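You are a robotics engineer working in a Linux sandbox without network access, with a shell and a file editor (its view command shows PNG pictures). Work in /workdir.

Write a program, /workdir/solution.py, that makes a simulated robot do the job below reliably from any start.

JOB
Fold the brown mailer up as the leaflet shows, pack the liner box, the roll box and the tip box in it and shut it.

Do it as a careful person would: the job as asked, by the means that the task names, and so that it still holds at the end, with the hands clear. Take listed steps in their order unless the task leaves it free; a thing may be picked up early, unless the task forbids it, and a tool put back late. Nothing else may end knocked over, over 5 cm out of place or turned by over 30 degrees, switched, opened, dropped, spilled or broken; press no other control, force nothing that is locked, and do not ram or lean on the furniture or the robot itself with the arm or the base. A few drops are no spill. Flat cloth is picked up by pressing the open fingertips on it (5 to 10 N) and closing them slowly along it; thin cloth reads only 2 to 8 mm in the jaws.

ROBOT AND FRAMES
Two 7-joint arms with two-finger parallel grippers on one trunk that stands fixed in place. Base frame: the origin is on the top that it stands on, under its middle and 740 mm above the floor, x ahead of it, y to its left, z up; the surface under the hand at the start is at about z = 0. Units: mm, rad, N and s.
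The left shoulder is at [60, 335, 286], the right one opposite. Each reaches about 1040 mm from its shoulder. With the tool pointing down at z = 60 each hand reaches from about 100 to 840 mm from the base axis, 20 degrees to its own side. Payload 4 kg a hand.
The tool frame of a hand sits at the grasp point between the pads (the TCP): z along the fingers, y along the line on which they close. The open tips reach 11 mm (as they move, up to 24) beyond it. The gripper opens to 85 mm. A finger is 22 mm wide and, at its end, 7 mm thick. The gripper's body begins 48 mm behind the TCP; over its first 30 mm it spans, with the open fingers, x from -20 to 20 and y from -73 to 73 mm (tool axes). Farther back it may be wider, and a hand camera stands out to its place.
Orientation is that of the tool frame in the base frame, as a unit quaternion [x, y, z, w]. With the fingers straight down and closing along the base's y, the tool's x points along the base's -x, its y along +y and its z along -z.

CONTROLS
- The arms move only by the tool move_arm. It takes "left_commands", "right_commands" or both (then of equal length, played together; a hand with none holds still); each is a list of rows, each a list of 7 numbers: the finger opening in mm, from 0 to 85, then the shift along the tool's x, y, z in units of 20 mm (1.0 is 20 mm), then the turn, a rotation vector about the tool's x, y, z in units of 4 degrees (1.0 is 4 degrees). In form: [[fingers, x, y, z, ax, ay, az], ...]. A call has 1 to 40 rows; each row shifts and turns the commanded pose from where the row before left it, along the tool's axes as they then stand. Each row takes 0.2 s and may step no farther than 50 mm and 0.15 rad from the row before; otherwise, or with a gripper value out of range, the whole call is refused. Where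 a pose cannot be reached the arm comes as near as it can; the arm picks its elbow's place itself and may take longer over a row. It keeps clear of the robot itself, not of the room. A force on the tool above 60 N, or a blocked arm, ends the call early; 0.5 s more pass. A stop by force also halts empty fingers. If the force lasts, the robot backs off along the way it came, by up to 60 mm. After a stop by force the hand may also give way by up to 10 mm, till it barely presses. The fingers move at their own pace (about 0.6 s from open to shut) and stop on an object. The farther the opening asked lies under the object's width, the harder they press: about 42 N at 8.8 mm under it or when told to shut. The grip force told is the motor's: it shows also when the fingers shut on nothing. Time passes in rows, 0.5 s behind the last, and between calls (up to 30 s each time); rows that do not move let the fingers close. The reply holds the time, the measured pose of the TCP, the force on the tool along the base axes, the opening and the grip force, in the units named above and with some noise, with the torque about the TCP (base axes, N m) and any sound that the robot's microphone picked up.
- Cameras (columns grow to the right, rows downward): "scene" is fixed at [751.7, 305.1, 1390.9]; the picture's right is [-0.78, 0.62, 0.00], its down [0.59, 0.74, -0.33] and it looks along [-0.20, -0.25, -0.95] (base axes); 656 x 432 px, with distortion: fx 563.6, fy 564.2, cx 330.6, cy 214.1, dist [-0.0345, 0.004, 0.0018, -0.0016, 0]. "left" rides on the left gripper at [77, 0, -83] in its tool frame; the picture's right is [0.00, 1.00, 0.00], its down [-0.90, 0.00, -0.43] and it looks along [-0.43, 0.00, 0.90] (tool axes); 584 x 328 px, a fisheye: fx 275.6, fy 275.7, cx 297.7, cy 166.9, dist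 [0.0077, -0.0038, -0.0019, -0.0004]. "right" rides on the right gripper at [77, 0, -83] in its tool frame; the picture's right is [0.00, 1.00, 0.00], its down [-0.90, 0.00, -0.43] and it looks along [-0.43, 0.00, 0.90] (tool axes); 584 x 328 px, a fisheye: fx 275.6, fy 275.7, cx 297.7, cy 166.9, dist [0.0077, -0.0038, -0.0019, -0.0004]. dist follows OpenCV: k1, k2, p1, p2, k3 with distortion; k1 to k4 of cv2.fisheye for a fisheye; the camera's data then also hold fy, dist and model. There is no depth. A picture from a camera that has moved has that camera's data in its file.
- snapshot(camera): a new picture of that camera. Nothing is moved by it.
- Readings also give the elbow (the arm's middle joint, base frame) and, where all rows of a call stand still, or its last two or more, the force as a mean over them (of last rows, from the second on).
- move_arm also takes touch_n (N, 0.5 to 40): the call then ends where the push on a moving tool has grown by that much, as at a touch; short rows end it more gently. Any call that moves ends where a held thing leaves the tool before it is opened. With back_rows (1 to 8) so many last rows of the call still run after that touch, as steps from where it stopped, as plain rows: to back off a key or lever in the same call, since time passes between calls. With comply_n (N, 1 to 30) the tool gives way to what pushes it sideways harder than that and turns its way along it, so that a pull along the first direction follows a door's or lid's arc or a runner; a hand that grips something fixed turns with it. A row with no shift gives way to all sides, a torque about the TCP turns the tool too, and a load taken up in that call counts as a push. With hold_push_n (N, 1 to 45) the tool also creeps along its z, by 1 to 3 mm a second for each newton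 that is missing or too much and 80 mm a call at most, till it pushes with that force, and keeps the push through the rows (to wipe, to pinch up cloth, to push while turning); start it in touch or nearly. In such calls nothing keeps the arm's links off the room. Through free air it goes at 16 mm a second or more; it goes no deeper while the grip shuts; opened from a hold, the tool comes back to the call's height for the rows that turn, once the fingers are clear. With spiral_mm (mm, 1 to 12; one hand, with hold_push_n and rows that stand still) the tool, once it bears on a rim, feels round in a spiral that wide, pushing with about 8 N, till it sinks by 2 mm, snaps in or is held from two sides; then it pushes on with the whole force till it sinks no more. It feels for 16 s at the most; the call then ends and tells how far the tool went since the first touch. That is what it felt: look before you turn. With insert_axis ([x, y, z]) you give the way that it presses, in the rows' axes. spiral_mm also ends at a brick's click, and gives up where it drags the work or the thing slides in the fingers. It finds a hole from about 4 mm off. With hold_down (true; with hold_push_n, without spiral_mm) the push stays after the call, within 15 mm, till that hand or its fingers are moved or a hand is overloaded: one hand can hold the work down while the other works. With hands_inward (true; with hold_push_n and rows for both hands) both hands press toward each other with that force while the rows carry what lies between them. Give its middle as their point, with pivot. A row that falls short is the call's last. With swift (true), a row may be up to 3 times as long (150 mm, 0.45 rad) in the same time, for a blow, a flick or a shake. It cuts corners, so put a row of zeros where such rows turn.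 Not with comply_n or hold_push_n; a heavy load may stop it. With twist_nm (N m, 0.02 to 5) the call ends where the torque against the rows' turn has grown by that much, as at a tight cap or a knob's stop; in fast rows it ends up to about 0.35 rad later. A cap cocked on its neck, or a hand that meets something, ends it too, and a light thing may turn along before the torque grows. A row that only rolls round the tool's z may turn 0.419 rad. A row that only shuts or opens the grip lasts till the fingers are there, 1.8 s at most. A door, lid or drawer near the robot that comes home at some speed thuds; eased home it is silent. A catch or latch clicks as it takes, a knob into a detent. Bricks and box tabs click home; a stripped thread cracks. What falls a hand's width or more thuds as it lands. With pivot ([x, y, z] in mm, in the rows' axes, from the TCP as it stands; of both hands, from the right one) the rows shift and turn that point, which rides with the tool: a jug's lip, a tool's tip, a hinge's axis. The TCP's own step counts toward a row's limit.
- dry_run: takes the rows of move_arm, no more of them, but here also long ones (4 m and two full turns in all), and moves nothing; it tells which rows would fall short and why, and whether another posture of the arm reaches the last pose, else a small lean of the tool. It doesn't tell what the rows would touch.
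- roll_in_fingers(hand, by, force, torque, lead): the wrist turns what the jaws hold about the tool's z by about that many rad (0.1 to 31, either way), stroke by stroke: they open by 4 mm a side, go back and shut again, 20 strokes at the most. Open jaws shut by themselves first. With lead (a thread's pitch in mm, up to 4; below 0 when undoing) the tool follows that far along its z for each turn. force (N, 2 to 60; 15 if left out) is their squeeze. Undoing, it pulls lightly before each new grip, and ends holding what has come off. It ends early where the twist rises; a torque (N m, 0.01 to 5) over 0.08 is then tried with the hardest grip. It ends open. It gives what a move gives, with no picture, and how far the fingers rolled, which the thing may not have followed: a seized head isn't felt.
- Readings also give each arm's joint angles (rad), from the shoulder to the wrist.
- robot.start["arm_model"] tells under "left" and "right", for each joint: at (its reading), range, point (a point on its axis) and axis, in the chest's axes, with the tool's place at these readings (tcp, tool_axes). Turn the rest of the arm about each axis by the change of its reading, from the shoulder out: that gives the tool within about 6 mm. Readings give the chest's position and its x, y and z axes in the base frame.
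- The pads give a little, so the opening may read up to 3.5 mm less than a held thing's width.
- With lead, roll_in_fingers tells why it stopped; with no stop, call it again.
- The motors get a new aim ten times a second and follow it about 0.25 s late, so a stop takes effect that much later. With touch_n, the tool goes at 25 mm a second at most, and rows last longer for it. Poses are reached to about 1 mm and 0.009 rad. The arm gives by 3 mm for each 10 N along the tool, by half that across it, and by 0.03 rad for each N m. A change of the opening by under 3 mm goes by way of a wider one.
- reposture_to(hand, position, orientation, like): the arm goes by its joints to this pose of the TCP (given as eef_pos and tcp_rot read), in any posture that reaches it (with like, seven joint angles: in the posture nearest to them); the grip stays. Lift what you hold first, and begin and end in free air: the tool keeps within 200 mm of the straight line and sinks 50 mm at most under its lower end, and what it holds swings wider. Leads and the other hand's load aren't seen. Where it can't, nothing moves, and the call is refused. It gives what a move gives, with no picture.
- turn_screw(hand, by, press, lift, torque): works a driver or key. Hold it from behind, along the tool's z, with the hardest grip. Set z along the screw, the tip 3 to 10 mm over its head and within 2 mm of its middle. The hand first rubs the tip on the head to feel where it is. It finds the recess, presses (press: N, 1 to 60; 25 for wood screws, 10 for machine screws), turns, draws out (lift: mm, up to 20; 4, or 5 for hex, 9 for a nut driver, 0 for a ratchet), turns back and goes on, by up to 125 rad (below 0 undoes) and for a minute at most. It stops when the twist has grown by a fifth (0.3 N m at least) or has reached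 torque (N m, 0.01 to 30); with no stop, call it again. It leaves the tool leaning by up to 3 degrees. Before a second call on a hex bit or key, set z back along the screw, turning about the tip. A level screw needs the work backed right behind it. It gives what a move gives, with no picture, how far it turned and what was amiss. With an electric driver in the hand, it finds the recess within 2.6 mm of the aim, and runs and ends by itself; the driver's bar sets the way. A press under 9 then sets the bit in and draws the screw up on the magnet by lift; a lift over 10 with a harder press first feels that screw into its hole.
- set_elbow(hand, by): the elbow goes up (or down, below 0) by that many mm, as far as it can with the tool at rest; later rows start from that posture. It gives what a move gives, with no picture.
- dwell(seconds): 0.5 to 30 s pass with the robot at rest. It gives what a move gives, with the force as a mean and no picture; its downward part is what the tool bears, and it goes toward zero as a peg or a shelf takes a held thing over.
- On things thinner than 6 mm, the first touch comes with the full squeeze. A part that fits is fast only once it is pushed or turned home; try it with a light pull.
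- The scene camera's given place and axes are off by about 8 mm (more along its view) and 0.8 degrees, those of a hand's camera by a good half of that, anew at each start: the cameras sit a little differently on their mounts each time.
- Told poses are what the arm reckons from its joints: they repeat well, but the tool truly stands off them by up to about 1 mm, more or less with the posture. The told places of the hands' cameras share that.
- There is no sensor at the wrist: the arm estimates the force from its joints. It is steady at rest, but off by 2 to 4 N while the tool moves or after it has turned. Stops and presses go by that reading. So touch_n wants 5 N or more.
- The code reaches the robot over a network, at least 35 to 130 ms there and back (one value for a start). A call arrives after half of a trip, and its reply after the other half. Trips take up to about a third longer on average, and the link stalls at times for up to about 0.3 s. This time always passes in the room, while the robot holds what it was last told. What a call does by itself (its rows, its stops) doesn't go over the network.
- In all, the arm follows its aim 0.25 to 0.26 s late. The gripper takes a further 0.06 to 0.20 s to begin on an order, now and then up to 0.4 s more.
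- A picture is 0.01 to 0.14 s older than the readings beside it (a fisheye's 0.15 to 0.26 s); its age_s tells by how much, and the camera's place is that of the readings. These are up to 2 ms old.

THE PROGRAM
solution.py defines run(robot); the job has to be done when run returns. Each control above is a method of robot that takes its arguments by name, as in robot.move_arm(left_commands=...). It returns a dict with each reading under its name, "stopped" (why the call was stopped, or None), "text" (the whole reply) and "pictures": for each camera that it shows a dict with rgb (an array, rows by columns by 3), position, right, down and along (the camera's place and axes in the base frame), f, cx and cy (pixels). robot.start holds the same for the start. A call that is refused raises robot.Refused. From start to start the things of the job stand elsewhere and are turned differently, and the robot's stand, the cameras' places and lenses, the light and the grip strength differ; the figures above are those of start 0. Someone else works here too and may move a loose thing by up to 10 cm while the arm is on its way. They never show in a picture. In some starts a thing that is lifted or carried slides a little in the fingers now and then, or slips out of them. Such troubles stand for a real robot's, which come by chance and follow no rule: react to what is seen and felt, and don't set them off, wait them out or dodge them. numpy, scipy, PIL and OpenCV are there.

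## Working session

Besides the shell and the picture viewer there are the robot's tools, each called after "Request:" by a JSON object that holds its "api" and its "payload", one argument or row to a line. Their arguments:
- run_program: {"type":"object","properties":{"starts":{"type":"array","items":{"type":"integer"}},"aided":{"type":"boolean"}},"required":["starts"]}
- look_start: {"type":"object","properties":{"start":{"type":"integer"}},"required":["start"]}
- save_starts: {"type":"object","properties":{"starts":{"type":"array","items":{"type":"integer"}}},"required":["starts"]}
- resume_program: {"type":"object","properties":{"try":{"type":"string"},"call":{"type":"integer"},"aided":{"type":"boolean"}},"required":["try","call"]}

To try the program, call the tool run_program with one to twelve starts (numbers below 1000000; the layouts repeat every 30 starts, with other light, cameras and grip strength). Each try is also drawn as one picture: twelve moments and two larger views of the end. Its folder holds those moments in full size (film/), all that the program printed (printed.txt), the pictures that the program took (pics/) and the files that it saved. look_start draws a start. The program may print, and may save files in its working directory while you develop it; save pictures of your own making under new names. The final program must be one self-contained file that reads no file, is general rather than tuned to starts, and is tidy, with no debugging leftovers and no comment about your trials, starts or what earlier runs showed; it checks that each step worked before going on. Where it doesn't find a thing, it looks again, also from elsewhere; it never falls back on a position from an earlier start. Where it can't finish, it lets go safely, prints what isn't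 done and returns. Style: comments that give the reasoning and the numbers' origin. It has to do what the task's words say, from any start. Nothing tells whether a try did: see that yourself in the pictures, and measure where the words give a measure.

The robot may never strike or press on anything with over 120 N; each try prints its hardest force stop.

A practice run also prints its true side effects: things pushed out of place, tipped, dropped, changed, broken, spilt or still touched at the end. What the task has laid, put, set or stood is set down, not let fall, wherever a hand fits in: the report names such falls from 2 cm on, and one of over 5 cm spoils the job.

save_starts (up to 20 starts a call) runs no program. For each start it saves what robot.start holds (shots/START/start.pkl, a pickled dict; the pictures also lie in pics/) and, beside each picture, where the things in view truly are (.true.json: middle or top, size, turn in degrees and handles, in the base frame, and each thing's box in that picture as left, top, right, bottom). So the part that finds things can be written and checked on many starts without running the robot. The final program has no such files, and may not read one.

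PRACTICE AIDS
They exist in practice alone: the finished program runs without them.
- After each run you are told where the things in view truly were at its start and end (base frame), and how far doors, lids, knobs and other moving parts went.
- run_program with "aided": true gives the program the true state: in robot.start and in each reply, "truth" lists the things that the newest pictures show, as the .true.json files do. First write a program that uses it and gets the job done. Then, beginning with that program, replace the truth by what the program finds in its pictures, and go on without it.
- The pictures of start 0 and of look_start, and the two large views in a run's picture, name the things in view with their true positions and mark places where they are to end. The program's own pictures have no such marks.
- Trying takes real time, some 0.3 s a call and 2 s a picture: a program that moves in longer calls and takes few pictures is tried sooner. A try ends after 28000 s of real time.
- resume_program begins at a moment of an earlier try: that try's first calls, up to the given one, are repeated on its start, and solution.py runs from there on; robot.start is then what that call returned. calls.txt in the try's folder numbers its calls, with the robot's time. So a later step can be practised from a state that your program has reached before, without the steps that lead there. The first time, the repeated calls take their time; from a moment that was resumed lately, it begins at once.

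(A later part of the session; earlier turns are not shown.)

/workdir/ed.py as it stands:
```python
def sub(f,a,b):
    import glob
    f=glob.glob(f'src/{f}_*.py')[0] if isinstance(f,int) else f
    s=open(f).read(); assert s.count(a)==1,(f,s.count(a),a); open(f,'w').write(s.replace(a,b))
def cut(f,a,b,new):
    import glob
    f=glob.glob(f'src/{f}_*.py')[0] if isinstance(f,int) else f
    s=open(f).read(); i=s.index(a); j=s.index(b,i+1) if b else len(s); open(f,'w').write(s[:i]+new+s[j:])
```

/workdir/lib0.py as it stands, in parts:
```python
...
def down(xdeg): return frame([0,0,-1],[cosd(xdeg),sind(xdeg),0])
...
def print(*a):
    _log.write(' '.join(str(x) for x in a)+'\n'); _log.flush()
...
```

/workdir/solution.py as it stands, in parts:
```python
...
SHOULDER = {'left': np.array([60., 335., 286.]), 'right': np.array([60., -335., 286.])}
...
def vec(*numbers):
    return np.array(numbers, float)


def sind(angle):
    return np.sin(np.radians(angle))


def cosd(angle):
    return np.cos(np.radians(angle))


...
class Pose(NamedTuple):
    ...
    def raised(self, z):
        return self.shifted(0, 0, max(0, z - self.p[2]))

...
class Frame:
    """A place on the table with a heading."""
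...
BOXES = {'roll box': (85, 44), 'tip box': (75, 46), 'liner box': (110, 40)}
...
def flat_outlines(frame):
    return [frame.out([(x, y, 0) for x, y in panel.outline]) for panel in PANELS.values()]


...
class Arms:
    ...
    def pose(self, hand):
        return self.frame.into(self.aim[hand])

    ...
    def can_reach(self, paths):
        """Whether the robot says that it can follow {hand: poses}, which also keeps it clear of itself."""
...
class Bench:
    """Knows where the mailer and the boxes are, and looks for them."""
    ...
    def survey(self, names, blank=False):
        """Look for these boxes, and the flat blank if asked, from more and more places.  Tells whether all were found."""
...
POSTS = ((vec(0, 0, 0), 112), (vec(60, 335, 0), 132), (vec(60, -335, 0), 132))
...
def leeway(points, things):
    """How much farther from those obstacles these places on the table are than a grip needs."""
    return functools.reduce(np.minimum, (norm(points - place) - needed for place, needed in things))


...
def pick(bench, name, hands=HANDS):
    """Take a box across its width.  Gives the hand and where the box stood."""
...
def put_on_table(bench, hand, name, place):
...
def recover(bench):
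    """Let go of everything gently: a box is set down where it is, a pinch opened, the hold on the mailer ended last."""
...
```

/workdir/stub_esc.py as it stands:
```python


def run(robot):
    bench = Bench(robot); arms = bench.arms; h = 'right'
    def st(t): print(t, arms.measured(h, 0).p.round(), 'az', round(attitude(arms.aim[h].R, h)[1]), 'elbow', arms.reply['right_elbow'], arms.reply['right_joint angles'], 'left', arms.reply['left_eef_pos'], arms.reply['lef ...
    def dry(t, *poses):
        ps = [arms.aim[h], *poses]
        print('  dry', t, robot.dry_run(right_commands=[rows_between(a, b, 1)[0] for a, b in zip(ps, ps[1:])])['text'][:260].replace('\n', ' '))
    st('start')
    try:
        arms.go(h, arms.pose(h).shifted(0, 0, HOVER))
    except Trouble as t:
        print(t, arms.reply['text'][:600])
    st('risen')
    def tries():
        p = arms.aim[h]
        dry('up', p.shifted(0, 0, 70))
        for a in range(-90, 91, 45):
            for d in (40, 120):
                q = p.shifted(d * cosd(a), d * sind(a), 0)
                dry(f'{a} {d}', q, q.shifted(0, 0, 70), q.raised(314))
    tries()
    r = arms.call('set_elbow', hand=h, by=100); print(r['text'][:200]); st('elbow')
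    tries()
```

Request:
{"api": "resume_program", "payload": {
  "try": "067_start183",
  "call": 63
}}

```text
start 183: the program crashed; ended at 182 s after 1 calls; force stops 0; side effects: none; picture: runs/068_start183/film.png
truly, at the start (base frame, mm): brown mailer middle [354.0, -222.0, 2.0], turned 89.0 degrees; liner box middle [233.0, 77.0, 8.0], turned -12.0 degrees; brown mailer inside top [350.0, -222.0, 3.0], turned 89.0 degrees; roll box middle [379.0, 158.0, 8.0], turned -86.0 degrees; tip box middle [261.0, -588.0, 8.0], turned 21.0 degrees; brown mailer right front ear middle [448.0, -102.0, 2.0], turned to -0.0 degrees (shut 90.0, open 0.0); brown mailer front wall middle [448.0, -223.0, 2.0], turned to -0.0 degrees (shut 90.0, open 0.0); brown mailer right outer wall middle [355.0, -88.0, 2.0], turned to -0.0 degrees (shut 90.0, open 0.0); brown mailer right wall top middle [356.0, -49.0, 2.0], turned to 0.0 degrees (shut 90.0, open 0.0); brown mailer left inner wall middle [352.0, -433.0, 2.0], turned to 0.0 degrees (shut 90.0, open 0.0); brown mailer right inner wall middle [356.0, -11.0, 2.0], turned to 0.0 degrees (shut 90.0, open 0.0); brown mailer left wall top middle [352.0, -395.0, 2.0], turned to 0.0 degrees (shut 90.0, open 0.0); brown mailer left outer wall middle [353.0, -356.0, 2.0], turned to -0.0 degrees (shut 90.0, open 0.0); brown mailer left front ear middle [446.0, -344.0, 2.0], turned to -0.0 degrees (shut 90.0, open 0.0); brown mailer left back ear middle [260.0, -342.0, 2.0], turned to 0.0 degrees (shut 90.0, open 0.0); brown mailer right back ear middle [262.0, -100.0, 2.0], turned to 0.0 degrees (shut 90.0, open 0.0)
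truly, at the end (base frame, mm): brown mailer middle [354.0, -222.0, 2.0], turned 89.0 degrees; liner box middle [110.0, 149.0, 8.0], turned 60.0 degrees; brown mailer inside top [350.0, -222.0, 3.0], turned 89.0 degrees; roll box middle [46.0, 190.0, 8.0], turned -120.0 degrees; tip box middle [261.0, -588.0, 8.0], turned 21.0 degrees; brown mailer right lid wing middle [168.0, -107.0, 2.0], turned to 0.0 degrees (shut 90.0, open 0.0); brown mailer right back ear middle [262.0, -100.0, 2.0], turned to 0.0 degrees (shut 90.0, open 0.0); brown mailer right inner wall middle [356.0, -11.0, 2.0], turned to 0.0 degrees (shut 90.0, open 0.0); brown mailer right wall top middle [356.0, -49.0, 2.0], turned to 0.0 degrees (shut 90.0, open 0.0); brown mailer tuck flap middle [77.0, -219.0, 2.0], turned to -0.0 degrees (shut 90.0, open 0.0); brown mailer right outer wall middle [355.0, -88.0, 2.0], turned to -0.0 degrees (shut 90.0, open 0.0); brown mailer lid middle [166.0, -220.0, 2.0], turned to -0.0 degrees (shut 90.0, open 0.0)
truly, parts that move: brown mailer right front ear turns from 90 (shut) to 0 (open) degrees: -0 at the start, -0 to -0 on the way, -0 at the end; brown mailer front wall turns from 90 (shut) to 0 (open) degrees: -0 at the start, -0 to -0 on the way, -0 at the end; brown mailer right outer wall turns from 90 (shut) to 0 (open) degrees: -0 at the start, -0 to -0 on the way, -0 at the end; brown mailer right wall top turns from 90 (shut) to 0 (open) degrees: 0 at the start, 0 to 0 on the way, 0 at the end; brown mailer left inner wall turns from 90 (shut) to 0 (open) degrees: 0 at the start, 0 to 0 on the way, 0 at the end; brown mailer right inner wall turns from 90 (shut) to 0 (open) degrees: 0 at the start, 0 to 0 on the way, 0 at the end; brown mailer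 left wall top turns from 90 (shut) to 0 (open) degrees: 0 at the start, 0 to 0 on the way, 0 at the end; brown mailer left outer wall turns from 90 (shut) to 0 (open) degrees: -0 at the start, -0 to -0 on the way, -0 at the end
Traceback (most recent call last):
  File "solution.py", line 1998, in run
    arms.go(h, arms.pose(h).shifted(0, 0, HOVER))
    ~~~~~~~^^^^^^^^^^^^^^^^^^^^^^^^^^^^^^^^^^^^^^
  File "solution.py", line 689, in go
    return self.move({hand: poses}, step, **options)
           ~~~~~~~~~^^^^^^^^^^^^^^^^^^^^^^^^^^^^^^^^
  File "solution.py", line 659, in move
    row = self.play(rows, options)
  File "solution.py", line 672, in play
    reply = self.call('move_arm', **{hand + '_commands': part[first:first + 40] for hand, part in rows.items()},
  File "solution.py", line 1941, in call
    if control not in('snapshot','reposture_to') or ch or ex or len(o)>6: log(o,fr.f_code.co_name if control!='dwell' else 'dwell','|',_merr(_B[0].mailer.frame),ch,'TEXT '+' '.join(ex)[:200] if ex else '')
                                                                                                                                             ^^^^^^^^^^^^
AttributeError: 'NoneType' object has no attribute 'mailer'
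```

```bash
cd /workdir && cp final_v4.py solution.py
```

```text
(no output)
```

```bash
cd /workdir && cat src/*.py stub_esc.py > solution.py
```

```text
(no output)
```

Request:
{"api": "resume_program", "payload": {
  "try": "067_start183",
  "call": 63
}}

```text
start 183: the program ran to its end; ended at 185 s after 24 calls; force stops 0; side effects: none; picture: runs/069_start183/film.png
truly, at the start (base frame, mm): brown mailer middle [354.0, -222.0, 2.0], turned 89.0 degrees; liner box middle [233.0, 77.0, 8.0], turned -12.0 degrees; brown mailer inside top [350.0, -222.0, 3.0], turned 89.0 degrees; roll box middle [379.0, 158.0, 8.0], turned -86.0 degrees; tip box middle [261.0, -588.0, 8.0], turned 21.0 degrees; brown mailer right front ear middle [448.0, -102.0, 2.0], turned to -0.0 degrees (shut 90.0, open 0.0); brown mailer front wall middle [448.0, -223.0, 2.0], turned to -0.0 degrees (shut 90.0, open 0.0); brown mailer right outer wall middle [355.0, -88.0, 2.0], turned to -0.0 degrees (shut 90.0, open 0.0); brown mailer right wall top middle [356.0, -49.0, 2.0], turned to 0.0 degrees (shut 90.0, open 0.0); brown mailer left inner wall middle [352.0, -433.0, 2.0], turned to 0.0 degrees (shut 90.0, open 0.0); brown mailer right inner wall middle [356.0, -11.0, 2.0], turned to 0.0 degrees (shut 90.0, open 0.0); brown mailer left wall top middle [352.0, -395.0, 2.0], turned to 0.0 degrees (shut 90.0, open 0.0); brown mailer left outer wall middle [353.0, -356.0, 2.0], turned to -0.0 degrees (shut 90.0, open 0.0); brown mailer left front ear middle [446.0, -344.0, 2.0], turned to -0.0 degrees (shut 90.0, open 0.0); brown mailer left back ear middle [260.0, -342.0, 2.0], turned to 0.0 degrees (shut 90.0, open 0.0); brown mailer right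 back ear middle [262.0, -100.0, 2.0], turned to 0.0 degrees (shut 90.0, open 0.0)
truly, at the end (base frame, mm): brown mailer middle [354.0, -222.0, 2.0], turned 89.0 degrees; liner box middle [110.0, 149.0, 8.0], turned 60.0 degrees; brown mailer inside top [350.0, -222.0, 3.0], turned 89.0 degrees; roll box middle [46.0, 190.0, 8.0], turned -120.0 degrees; tip box middle [261.0, -588.0, 8.0], turned 21.0 degrees; brown mailer right lid wing middle [168.0, -107.0, 2.0], turned to 0.0 degrees (shut 90.0, open 0.0); brown mailer right back ear middle [262.0, -100.0, 2.0], turned to 0.0 degrees (shut 90.0, open 0.0); brown mailer right inner wall middle [356.0, -11.0, 2.0], turned to 0.0 degrees (shut 90.0, open 0.0); brown mailer right wall top middle [356.0, -49.0, 2.0], turned to 0.0 degrees (shut 90.0, open 0.0); brown mailer tuck flap middle [77.0, -219.0, 2.0], turned to -0.0 degrees (shut 90.0, open 0.0); brown mailer right outer wall middle [355.0, -88.0, 2.0], turned to -0.0 degrees (shut 90.0, open 0.0); brown mailer lid middle [166.0, -220.0, 2.0], turned to -0.0 degrees (shut 90.0, open 0.0)
truly, parts that move: brown mailer right front ear turns from 90 (shut) to 0 (open) degrees: -0 at the start, -0 to -0 on the way, -0 at the end; brown mailer front wall turns from 90 (shut) to 0 (open) degrees: -0 at the start, -0 to -0 on the way, -0 at the end; brown mailer right outer wall turns from 90 (shut) to 0 (open) degrees: -0 at the start, -0 to -0 on the way, -0 at the end; brown mailer right wall top turns from 90 (shut) to 0 (open) degrees: 0 at the start, 0 to 0 on the way, 0 at the end; brown mailer left inner wall turns from 90 (shut) to 0 (open) degrees: 0 at the start, 0 to 0 on the way, 0 at the end; brown mailer right inner wall turns from 90 (shut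) to 0 (open) degrees: 0 at the start, 0 to 0 on the way, 0 at the end; brown mailer left wall top turns from 90 (shut) to 0 (open) degrees: 0 at the start, 0 to 0 on the way, 0 at the end; brown mailer left outer wall turns from 90 (shut) to 0 (open) degrees: -0 at the start, -0 to -0 on the way, -0 at the end
 by [0.122, 0.227, 0.0] rad about the base axes)
  dry -90 40 every row is in reach
  dry -90 120 every row is in reach
  dry -45 40 every row is in reach
  dry -45 120 every row is in reach
  dry 0 40 every row is in reach
  dry 0 120 every row is in reach
  dry 45 40 right hand would fall short: row 1, 2, 3 (row 1: the arm would meet the robot's body; short by 39.0 mm and 0.0 rad; another posture of the arm reaches the last pose)
  dry 45 120 right hand would fall short: row 1, 2, 3 (row 1: the arm would meet the robot's body; short by 119.0 mm and 0.0 rad; no clear posture reaches the last pose from here)
  dry 90 40 right hand would fall short: row 1, 2, 3 (row 1: the arm would meet the robot's body; short by 40.0 mm and 0.0 rad; another posture of the arm reaches the last pose)
  dry 90 120 right hand would fall short: row 1, 2, 3 (row 1: the arm would meet the robot's body; short by 120.0 mm and 0.0 rad; no clear posture reaches the last pose from here)
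t: 184.6
left_eef_pos: [146.3, 649.8, 354.2]
left_tcp_rot: [1.0, -0.002, -0.001, 0.001]
left_contact_force: [3.0, 4.8, 0.6]
left_moment: [-0.57, 0.57, -0.16]
left_finger_gap: 0.0
left_grip_force: 30.7
elbow [ 46. 191.  85.] az 60 elbow [83.1, -48.0, 596.8] [1.508, 0.74, -0.147, 1.543, 0.131, 0.864, -0.649] left [146.3, 649.8, 354.2] [-137.0, 536.0, 596.0]
  dry up right hand would fall short: row 1 (row 1: the arm would meet the other arm; short by 70.0 mm and 0.0 rad; no clear posture reaches the last pose from here; it does with the tool turned by [0.122, 0.227, 0.0] rad about the base axes)
  dry -90 40 every row is in reach
  dry -90 120 every row is in reach
  dry -45 40 every row is in reach
  dry -45 120 every row is in reach
  dry 0 40 every row is in reach
  dry 0 120 every row is in reach
  dry 45 40 right hand would fall short: row 1, 2, 3 (row 1: the arm would meet the robot's body; short by 38.0 mm and 0.0 rad; another posture of the arm reaches the last pose)
  dry 45 120 right hand would fall short: row 1, 2, 3 (row 1: the arm would meet the robot's body; short by 118.0 mm and 0.0 rad; no clear posture reaches the last pose from here)
  dry 90 40 right hand would fall short: row 1, 2, 3 (row 1: the arm would meet the robot's body; short by 40.0 mm and 0.0 rad; another posture of the arm reaches the last pose)
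  dry 90 120 right hand would fall short: row 1, 2, 3 (row 1: the arm would meet the robot's body; short by 120.0 mm and 0.0 rad; no clear posture reaches the last pose from here)
```

```bash
cd /workdir && cp final_v4.py solution.py; cat runs/069_start183/printed.txt | cut -c1-420 | head -40
```

```text
start [ 46. 191.  85.] az 60 elbow [232.1, -28.8, 523.9] [1.077, 0.981, -0.995, 1.525, 0.885, 1.127, -1.211] left [146.3, 649.8, 354.2] [-137.9, 536.2, 596.2]
a pose was out of reach t: 181.5
left_eef_pos: [146.3, 649.8, 354.2]
left_tcp_rot: [1.0, -0.002, -0.001, 0.001]
left_contact_force: [2.7, 4.4, 0.5]
left_moment: [-0.57, 0.52, -0.13]
left_finger_gap: 0.0
left_grip_force: 31.5
left_joint angles: [-2.286, 0.757, -1.939, 1.632, 0.712, 1.778, 0.405]
left_elbow: [-137.9, 536.2, 596.2]
right_eef_pos: [46.3, 190.9, 84.5]
right_tcp_rot: [0.865, 0.502, 0.001, -0.002]
right_contact_force: [-0.8, 1.2, -0.3]
right_moment: [-0.18, -0.15, -0.02]
right_finger_gap: 52.3
right_grip_force: 0.1
right_joint angles: [1.077, 0.983, -0.995, 1.524, 0.885, 1.127, -1.211]
right_elbow: [231.9, 
risen [ 46. 191.  84.] az 60 elbow [231.9, -28.1, 524.0] [1.077, 0.983, -0.995, 1.524, 0.885, 1.127, -1.211] left [146.3, 649.8, 354.2] [-137.9, 536.2, 596.2]
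  dry up right hand would fall short: row 1 (row 1: the arm would meet the other arm; short by 70.0 mm and 0.0 rad; no clear posture reaches the last pose from here; it does with the tool turned by [0.122, 0.227, 0.0] rad about the base axes)
  dry -90 40 every row is in reach
  dry -90 120 every row is in reach
  dry -45 40 every row is in reach
  dry -45 120 every row is in reach
  dry 0 40 every row is in reach
  dry 0 120 every row is in reach
  dry 45 40 right hand would fall short: row 1, 2, 3 (row 1: the arm would meet the robot's body; short by 39.0 mm and 0.0 rad; another posture of the arm reaches the last pose)
  dry 45 120 right hand would fall short: row 1, 2, 3 (row 1: the arm would meet the robot's body; short by 119.0 mm and 0.0 rad; no clear posture reaches the last pose from here)
  dry 90 40 right hand would fall short: row 1, 2, 3 (row 1: the arm would meet the robot's body; short by 40.0 mm and 0.0 rad; another posture of the arm reaches the last pose)
  dry 90 120 right hand would fall short: row 1, 2, 3 (row 1: the arm would meet the robot's body; short by 120.0 mm and 0.0 rad; no clear posture reaches the last pose from here)
t: 184.6
left_eef_pos: [146.3, 649.8, 354.2]
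left_tcp_rot: [1.0, -0.002, -0.001, 0.001]
left_contact_force: [3.0, 4.8, 0.6]
left_moment: [-0.57, 0.57, -0.16]
left_finger_gap: 0.0
left_grip_force: 30.7
elbow [ 46. 191.  85.] az 60 elbow [83.1, -48.0, 596.8] [1.508, 0.74, -0.147, 1.543, 0.131, 0.864, -0.649] left [146.3, 649.8, 354.2] [-137.0, 536.0, 596.0]
  dry up right hand would fall short: row 1 (row 1: the arm would meet the other arm; short by 70.0 mm and 0.0 rad; no clear posture reaches the last pose from here; it does with the tool turned by [0.122, 0.227, 0.0] rad about the base axes)
  dry -90 40 every row is in reach
```

```bash
cd /workdir && python - <<'E'
from ed import sub
sub(8,'''            if leeway(spot, POSTS) < 10:
                # Close beside a post, the robot will go neither up nor down.
''','''            room = leeway(spot, POSTS)
            if room < 10 or room < 70 and not arms.can_reach({hand: [arms.pose(hand).raised(314)]}):
                # Close beside a post, the robot will go neither up nor down; a shoulder stands out farther than its foot.
''')
E
./mk && cp solution.py final_v5.py && diff final_v4.py final_v5.py; cat > stub_esc.py <<'E'


def run(robot):
    bench = Bench(robot); arms = bench.arms
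    recover(bench)
    print('after recover', arms.reply['right_eef_pos'])
    print(bench.survey(BOXES, blank=True), {n: (f.origin.round(), round(f.yaw)) for n, f in bench.boxes.items()})
    bench.footholds = [shoulder + 45 * vec(cosd(a), sind(a), 0) for shoulder in SHOULDER.values() for a in range(0, 360, 45)]
    bench.footholds += [vec(-40, 0, 0), *flat_outlines(bench.mailer.frame)[0], vec(379, 158, 0)]
    for attempt in range(3):
        try:
            hand, place = pick(bench, 'roll box')
            print('picked', hand, place.origin.round(), arms.reply[hand + '_eef_pos'])
            put_on_table(bench, hand, 'roll box', Frame(330, 160, 90))
            print('put down')
            break
        except Trouble as t:
            print('trouble', t)
            recover(bench)
E
cat src/*.py stub_esc.py > solution.py
```

```text
1724,1725c1724,1726
<             if leeway(spot, POSTS) < 10:
<                 # Close beside a post, the robot will go neither up nor down.
---
>             room = leeway(spot, POSTS)
>             if room < 10 or room < 70 and not arms.can_reach({hand: [arms.pose(hand).raised(314)]}):
>                 # Close beside a post, the robot will go neither up nor down; a shoulder stands out farther than its foot.
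```

Request:
{"api": "resume_program", "payload": {
  "try": "067_start183",
  "call": 63
}}

```text
start 183: the program ran to its end; ended at 348 s after 54 calls; force stops 0; side effects: none; picture: runs/070_start183/film.png
truly, at the start (base frame, mm): brown mailer middle [354.0, -222.0, 2.0], turned 89.0 degrees; liner box middle [233.0, 77.0, 8.0], turned -12.0 degrees; brown mailer inside top [350.0, -222.0, 3.0], turned 89.0 degrees; roll box middle [379.0, 158.0, 8.0], turned -86.0 degrees; tip box middle [261.0, -588.0, 8.0], turned 21.0 degrees; brown mailer right front ear middle [448.0, -102.0, 2.0], turned to -0.0 degrees (shut 90.0, open 0.0); brown mailer front wall middle [448.0, -223.0, 2.0], turned to -0.0 degrees (shut 90.0, open 0.0); brown mailer right outer wall middle [355.0, -88.0, 2.0], turned to -0.0 degrees (shut 90.0, open 0.0); brown mailer right wall top middle [356.0, -49.0, 2.0], turned to 0.0 degrees (shut 90.0, open 0.0); brown mailer left inner wall middle [352.0, -433.0, 2.0], turned to 0.0 degrees (shut 90.0, open 0.0); brown mailer right inner wall middle [356.0, -11.0, 2.0], turned to 0.0 degrees (shut 90.0, open 0.0); brown mailer left wall top middle [352.0, -395.0, 2.0], turned to 0.0 degrees (shut 90.0, open 0.0); brown mailer left outer wall middle [353.0, -356.0, 2.0], turned to -0.0 degrees (shut 90.0, open 0.0); brown mailer left front ear middle [446.0, -344.0, 2.0], turned to -0.0 degrees (shut 90.0, open 0.0); brown mailer left back ear middle [260.0, -342.0, 2.0], turned to 0.0 degrees (shut 90.0, open 0.0); brown mailer right back ear middle [262.0, -100.0, 2.0], turned to 0.0 degrees (shut 90.0, open 0.0)
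truly, at the end (base frame, mm): brown mailer middle [354.0, -222.0, 2.0], turned 89.0 degrees; liner box middle [110.0, 149.0, 8.0], turned 60.0 degrees; brown mailer inside top [350.0, -222.0, 3.0], turned 89.0 degrees; roll box middle [330.0, 159.0, 8.0], turned 89.0 degrees; tip box middle [261.0, -588.0, 8.0], turned 21.0 degrees; brown mailer right inner wall middle [356.0, -11.0, 2.0], turned to 0.0 degrees (shut 90.0, open 0.0); brown mailer right wall top middle [356.0, -49.0, 2.0], turned to 0.0 degrees (shut 90.0, open 0.0); brown mailer right outer wall middle [355.0, -88.0, 2.0], turned to -0.0 degrees (shut 90.0, open 0.0); brown mailer right back ear middle [262.0, -100.0, 2.0], turned to 0.0 degrees (shut 90.0, open 0.0); brown mailer right front ear middle [448.0, -102.0, 2.0], turned to -0.0 degrees (shut 90.0, open 0.0); leaflet middle [-48.0, -674.0, 133.0], turned 120.0 degrees; brown mailer right lid wing middle [168.0, -107.0, 2.0], turned to 0.0 degrees (shut 90.0, open 0.0); brown mailer back wall middle [259.0, -221.0, 2.0], turned to -0.0 degrees (shut 90.0, open 0.0); brown mailer front wall middle [448.0, -223.0, 2.0], turned to -0.0 degrees (shut 90.0, open 0.0); brown mailer lid middle [166.0, -220.0, 2.0], turned to -0.0 degrees (shut 90.0, open 0.0)
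truly, parts that move: brown mailer right front ear turns from 90 (shut) to 0 (open) degrees: -0 at the start, -0 to -0 on the way, -0 at the end; brown mailer front wall turns from 90 (shut) to 0 (open) degrees: -0 at the start, -0 to -0 on the way, -0 at the end; brown mailer right outer wall turns from 90 (shut) to 0 (open) degrees: -0 at the start, -0 to -0 on the way, -0 at the end; brown mailer right wall top turns from 90 (shut) to 0 (open) degrees: 0 at the start, 0 to 0 on the way, 0 at the end; brown mailer left inner wall turns from 90 (shut) to 0 (open) degrees: 0 at the start, 0 to 0 on the way, 0 at the end; brown mailer right inner wall turns from 90 (shut) to 0 (open) degrees: 0 at the start, 0 to 0 on the way, 0 at the end; brown mailer left wall top turns from 90 (shut) to 0 (open) degrees: 0 at the start, 0 to 0 on the way, 0 at the end; brown mailer left outer wall turns from 90 (shut) to 0 (open) degrees: -0 at the start, -0 to -0 on the way, -0 at the end
after recover [43.0, 151.6, 155.6]
True {'roll box': (array([ 43., 195.,   0.]), 63), 'tip box': (array([ 260., -589.,    0.]), 19), 'liner box': (array([108., 150.,   0.]), 59)}
picked left [ 46. 190.   0.] [45.5, 183.3, 59.6]
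put down
```

```bash
cd /workdir && cp final_v5.py solution.py
```

```text
(no output)
```

```bash
cd /workdir && cmp solution.py final_v5.py && python -m py_compile solution.py && grep -c "^def run" solution.py && grep -nE "open\(|pickle|truth|imwrite|time\.sleep" solution.py; grep -n "^import\|^from" solution.py; grep -n "print(" solution.py
```

```text
1
13:import functools
14:import itertools
15:import re
16:from typing import NamedTuple
18:import cv2
19:import numpy as np
20:from scipy.optimize import least_squares
21:from scipy.spatial.transform import Rotation
1731:            print(f'While letting go: {trouble}')
1740:            print(f'{what}: {trouble}')
1897:            print(f'Stopped: {reason}.  Not done: ' + ', '.join(name for name, _ in STEPS[number:]) + '.')
1899:    print('The mailer is folded, packed and shut.')
```

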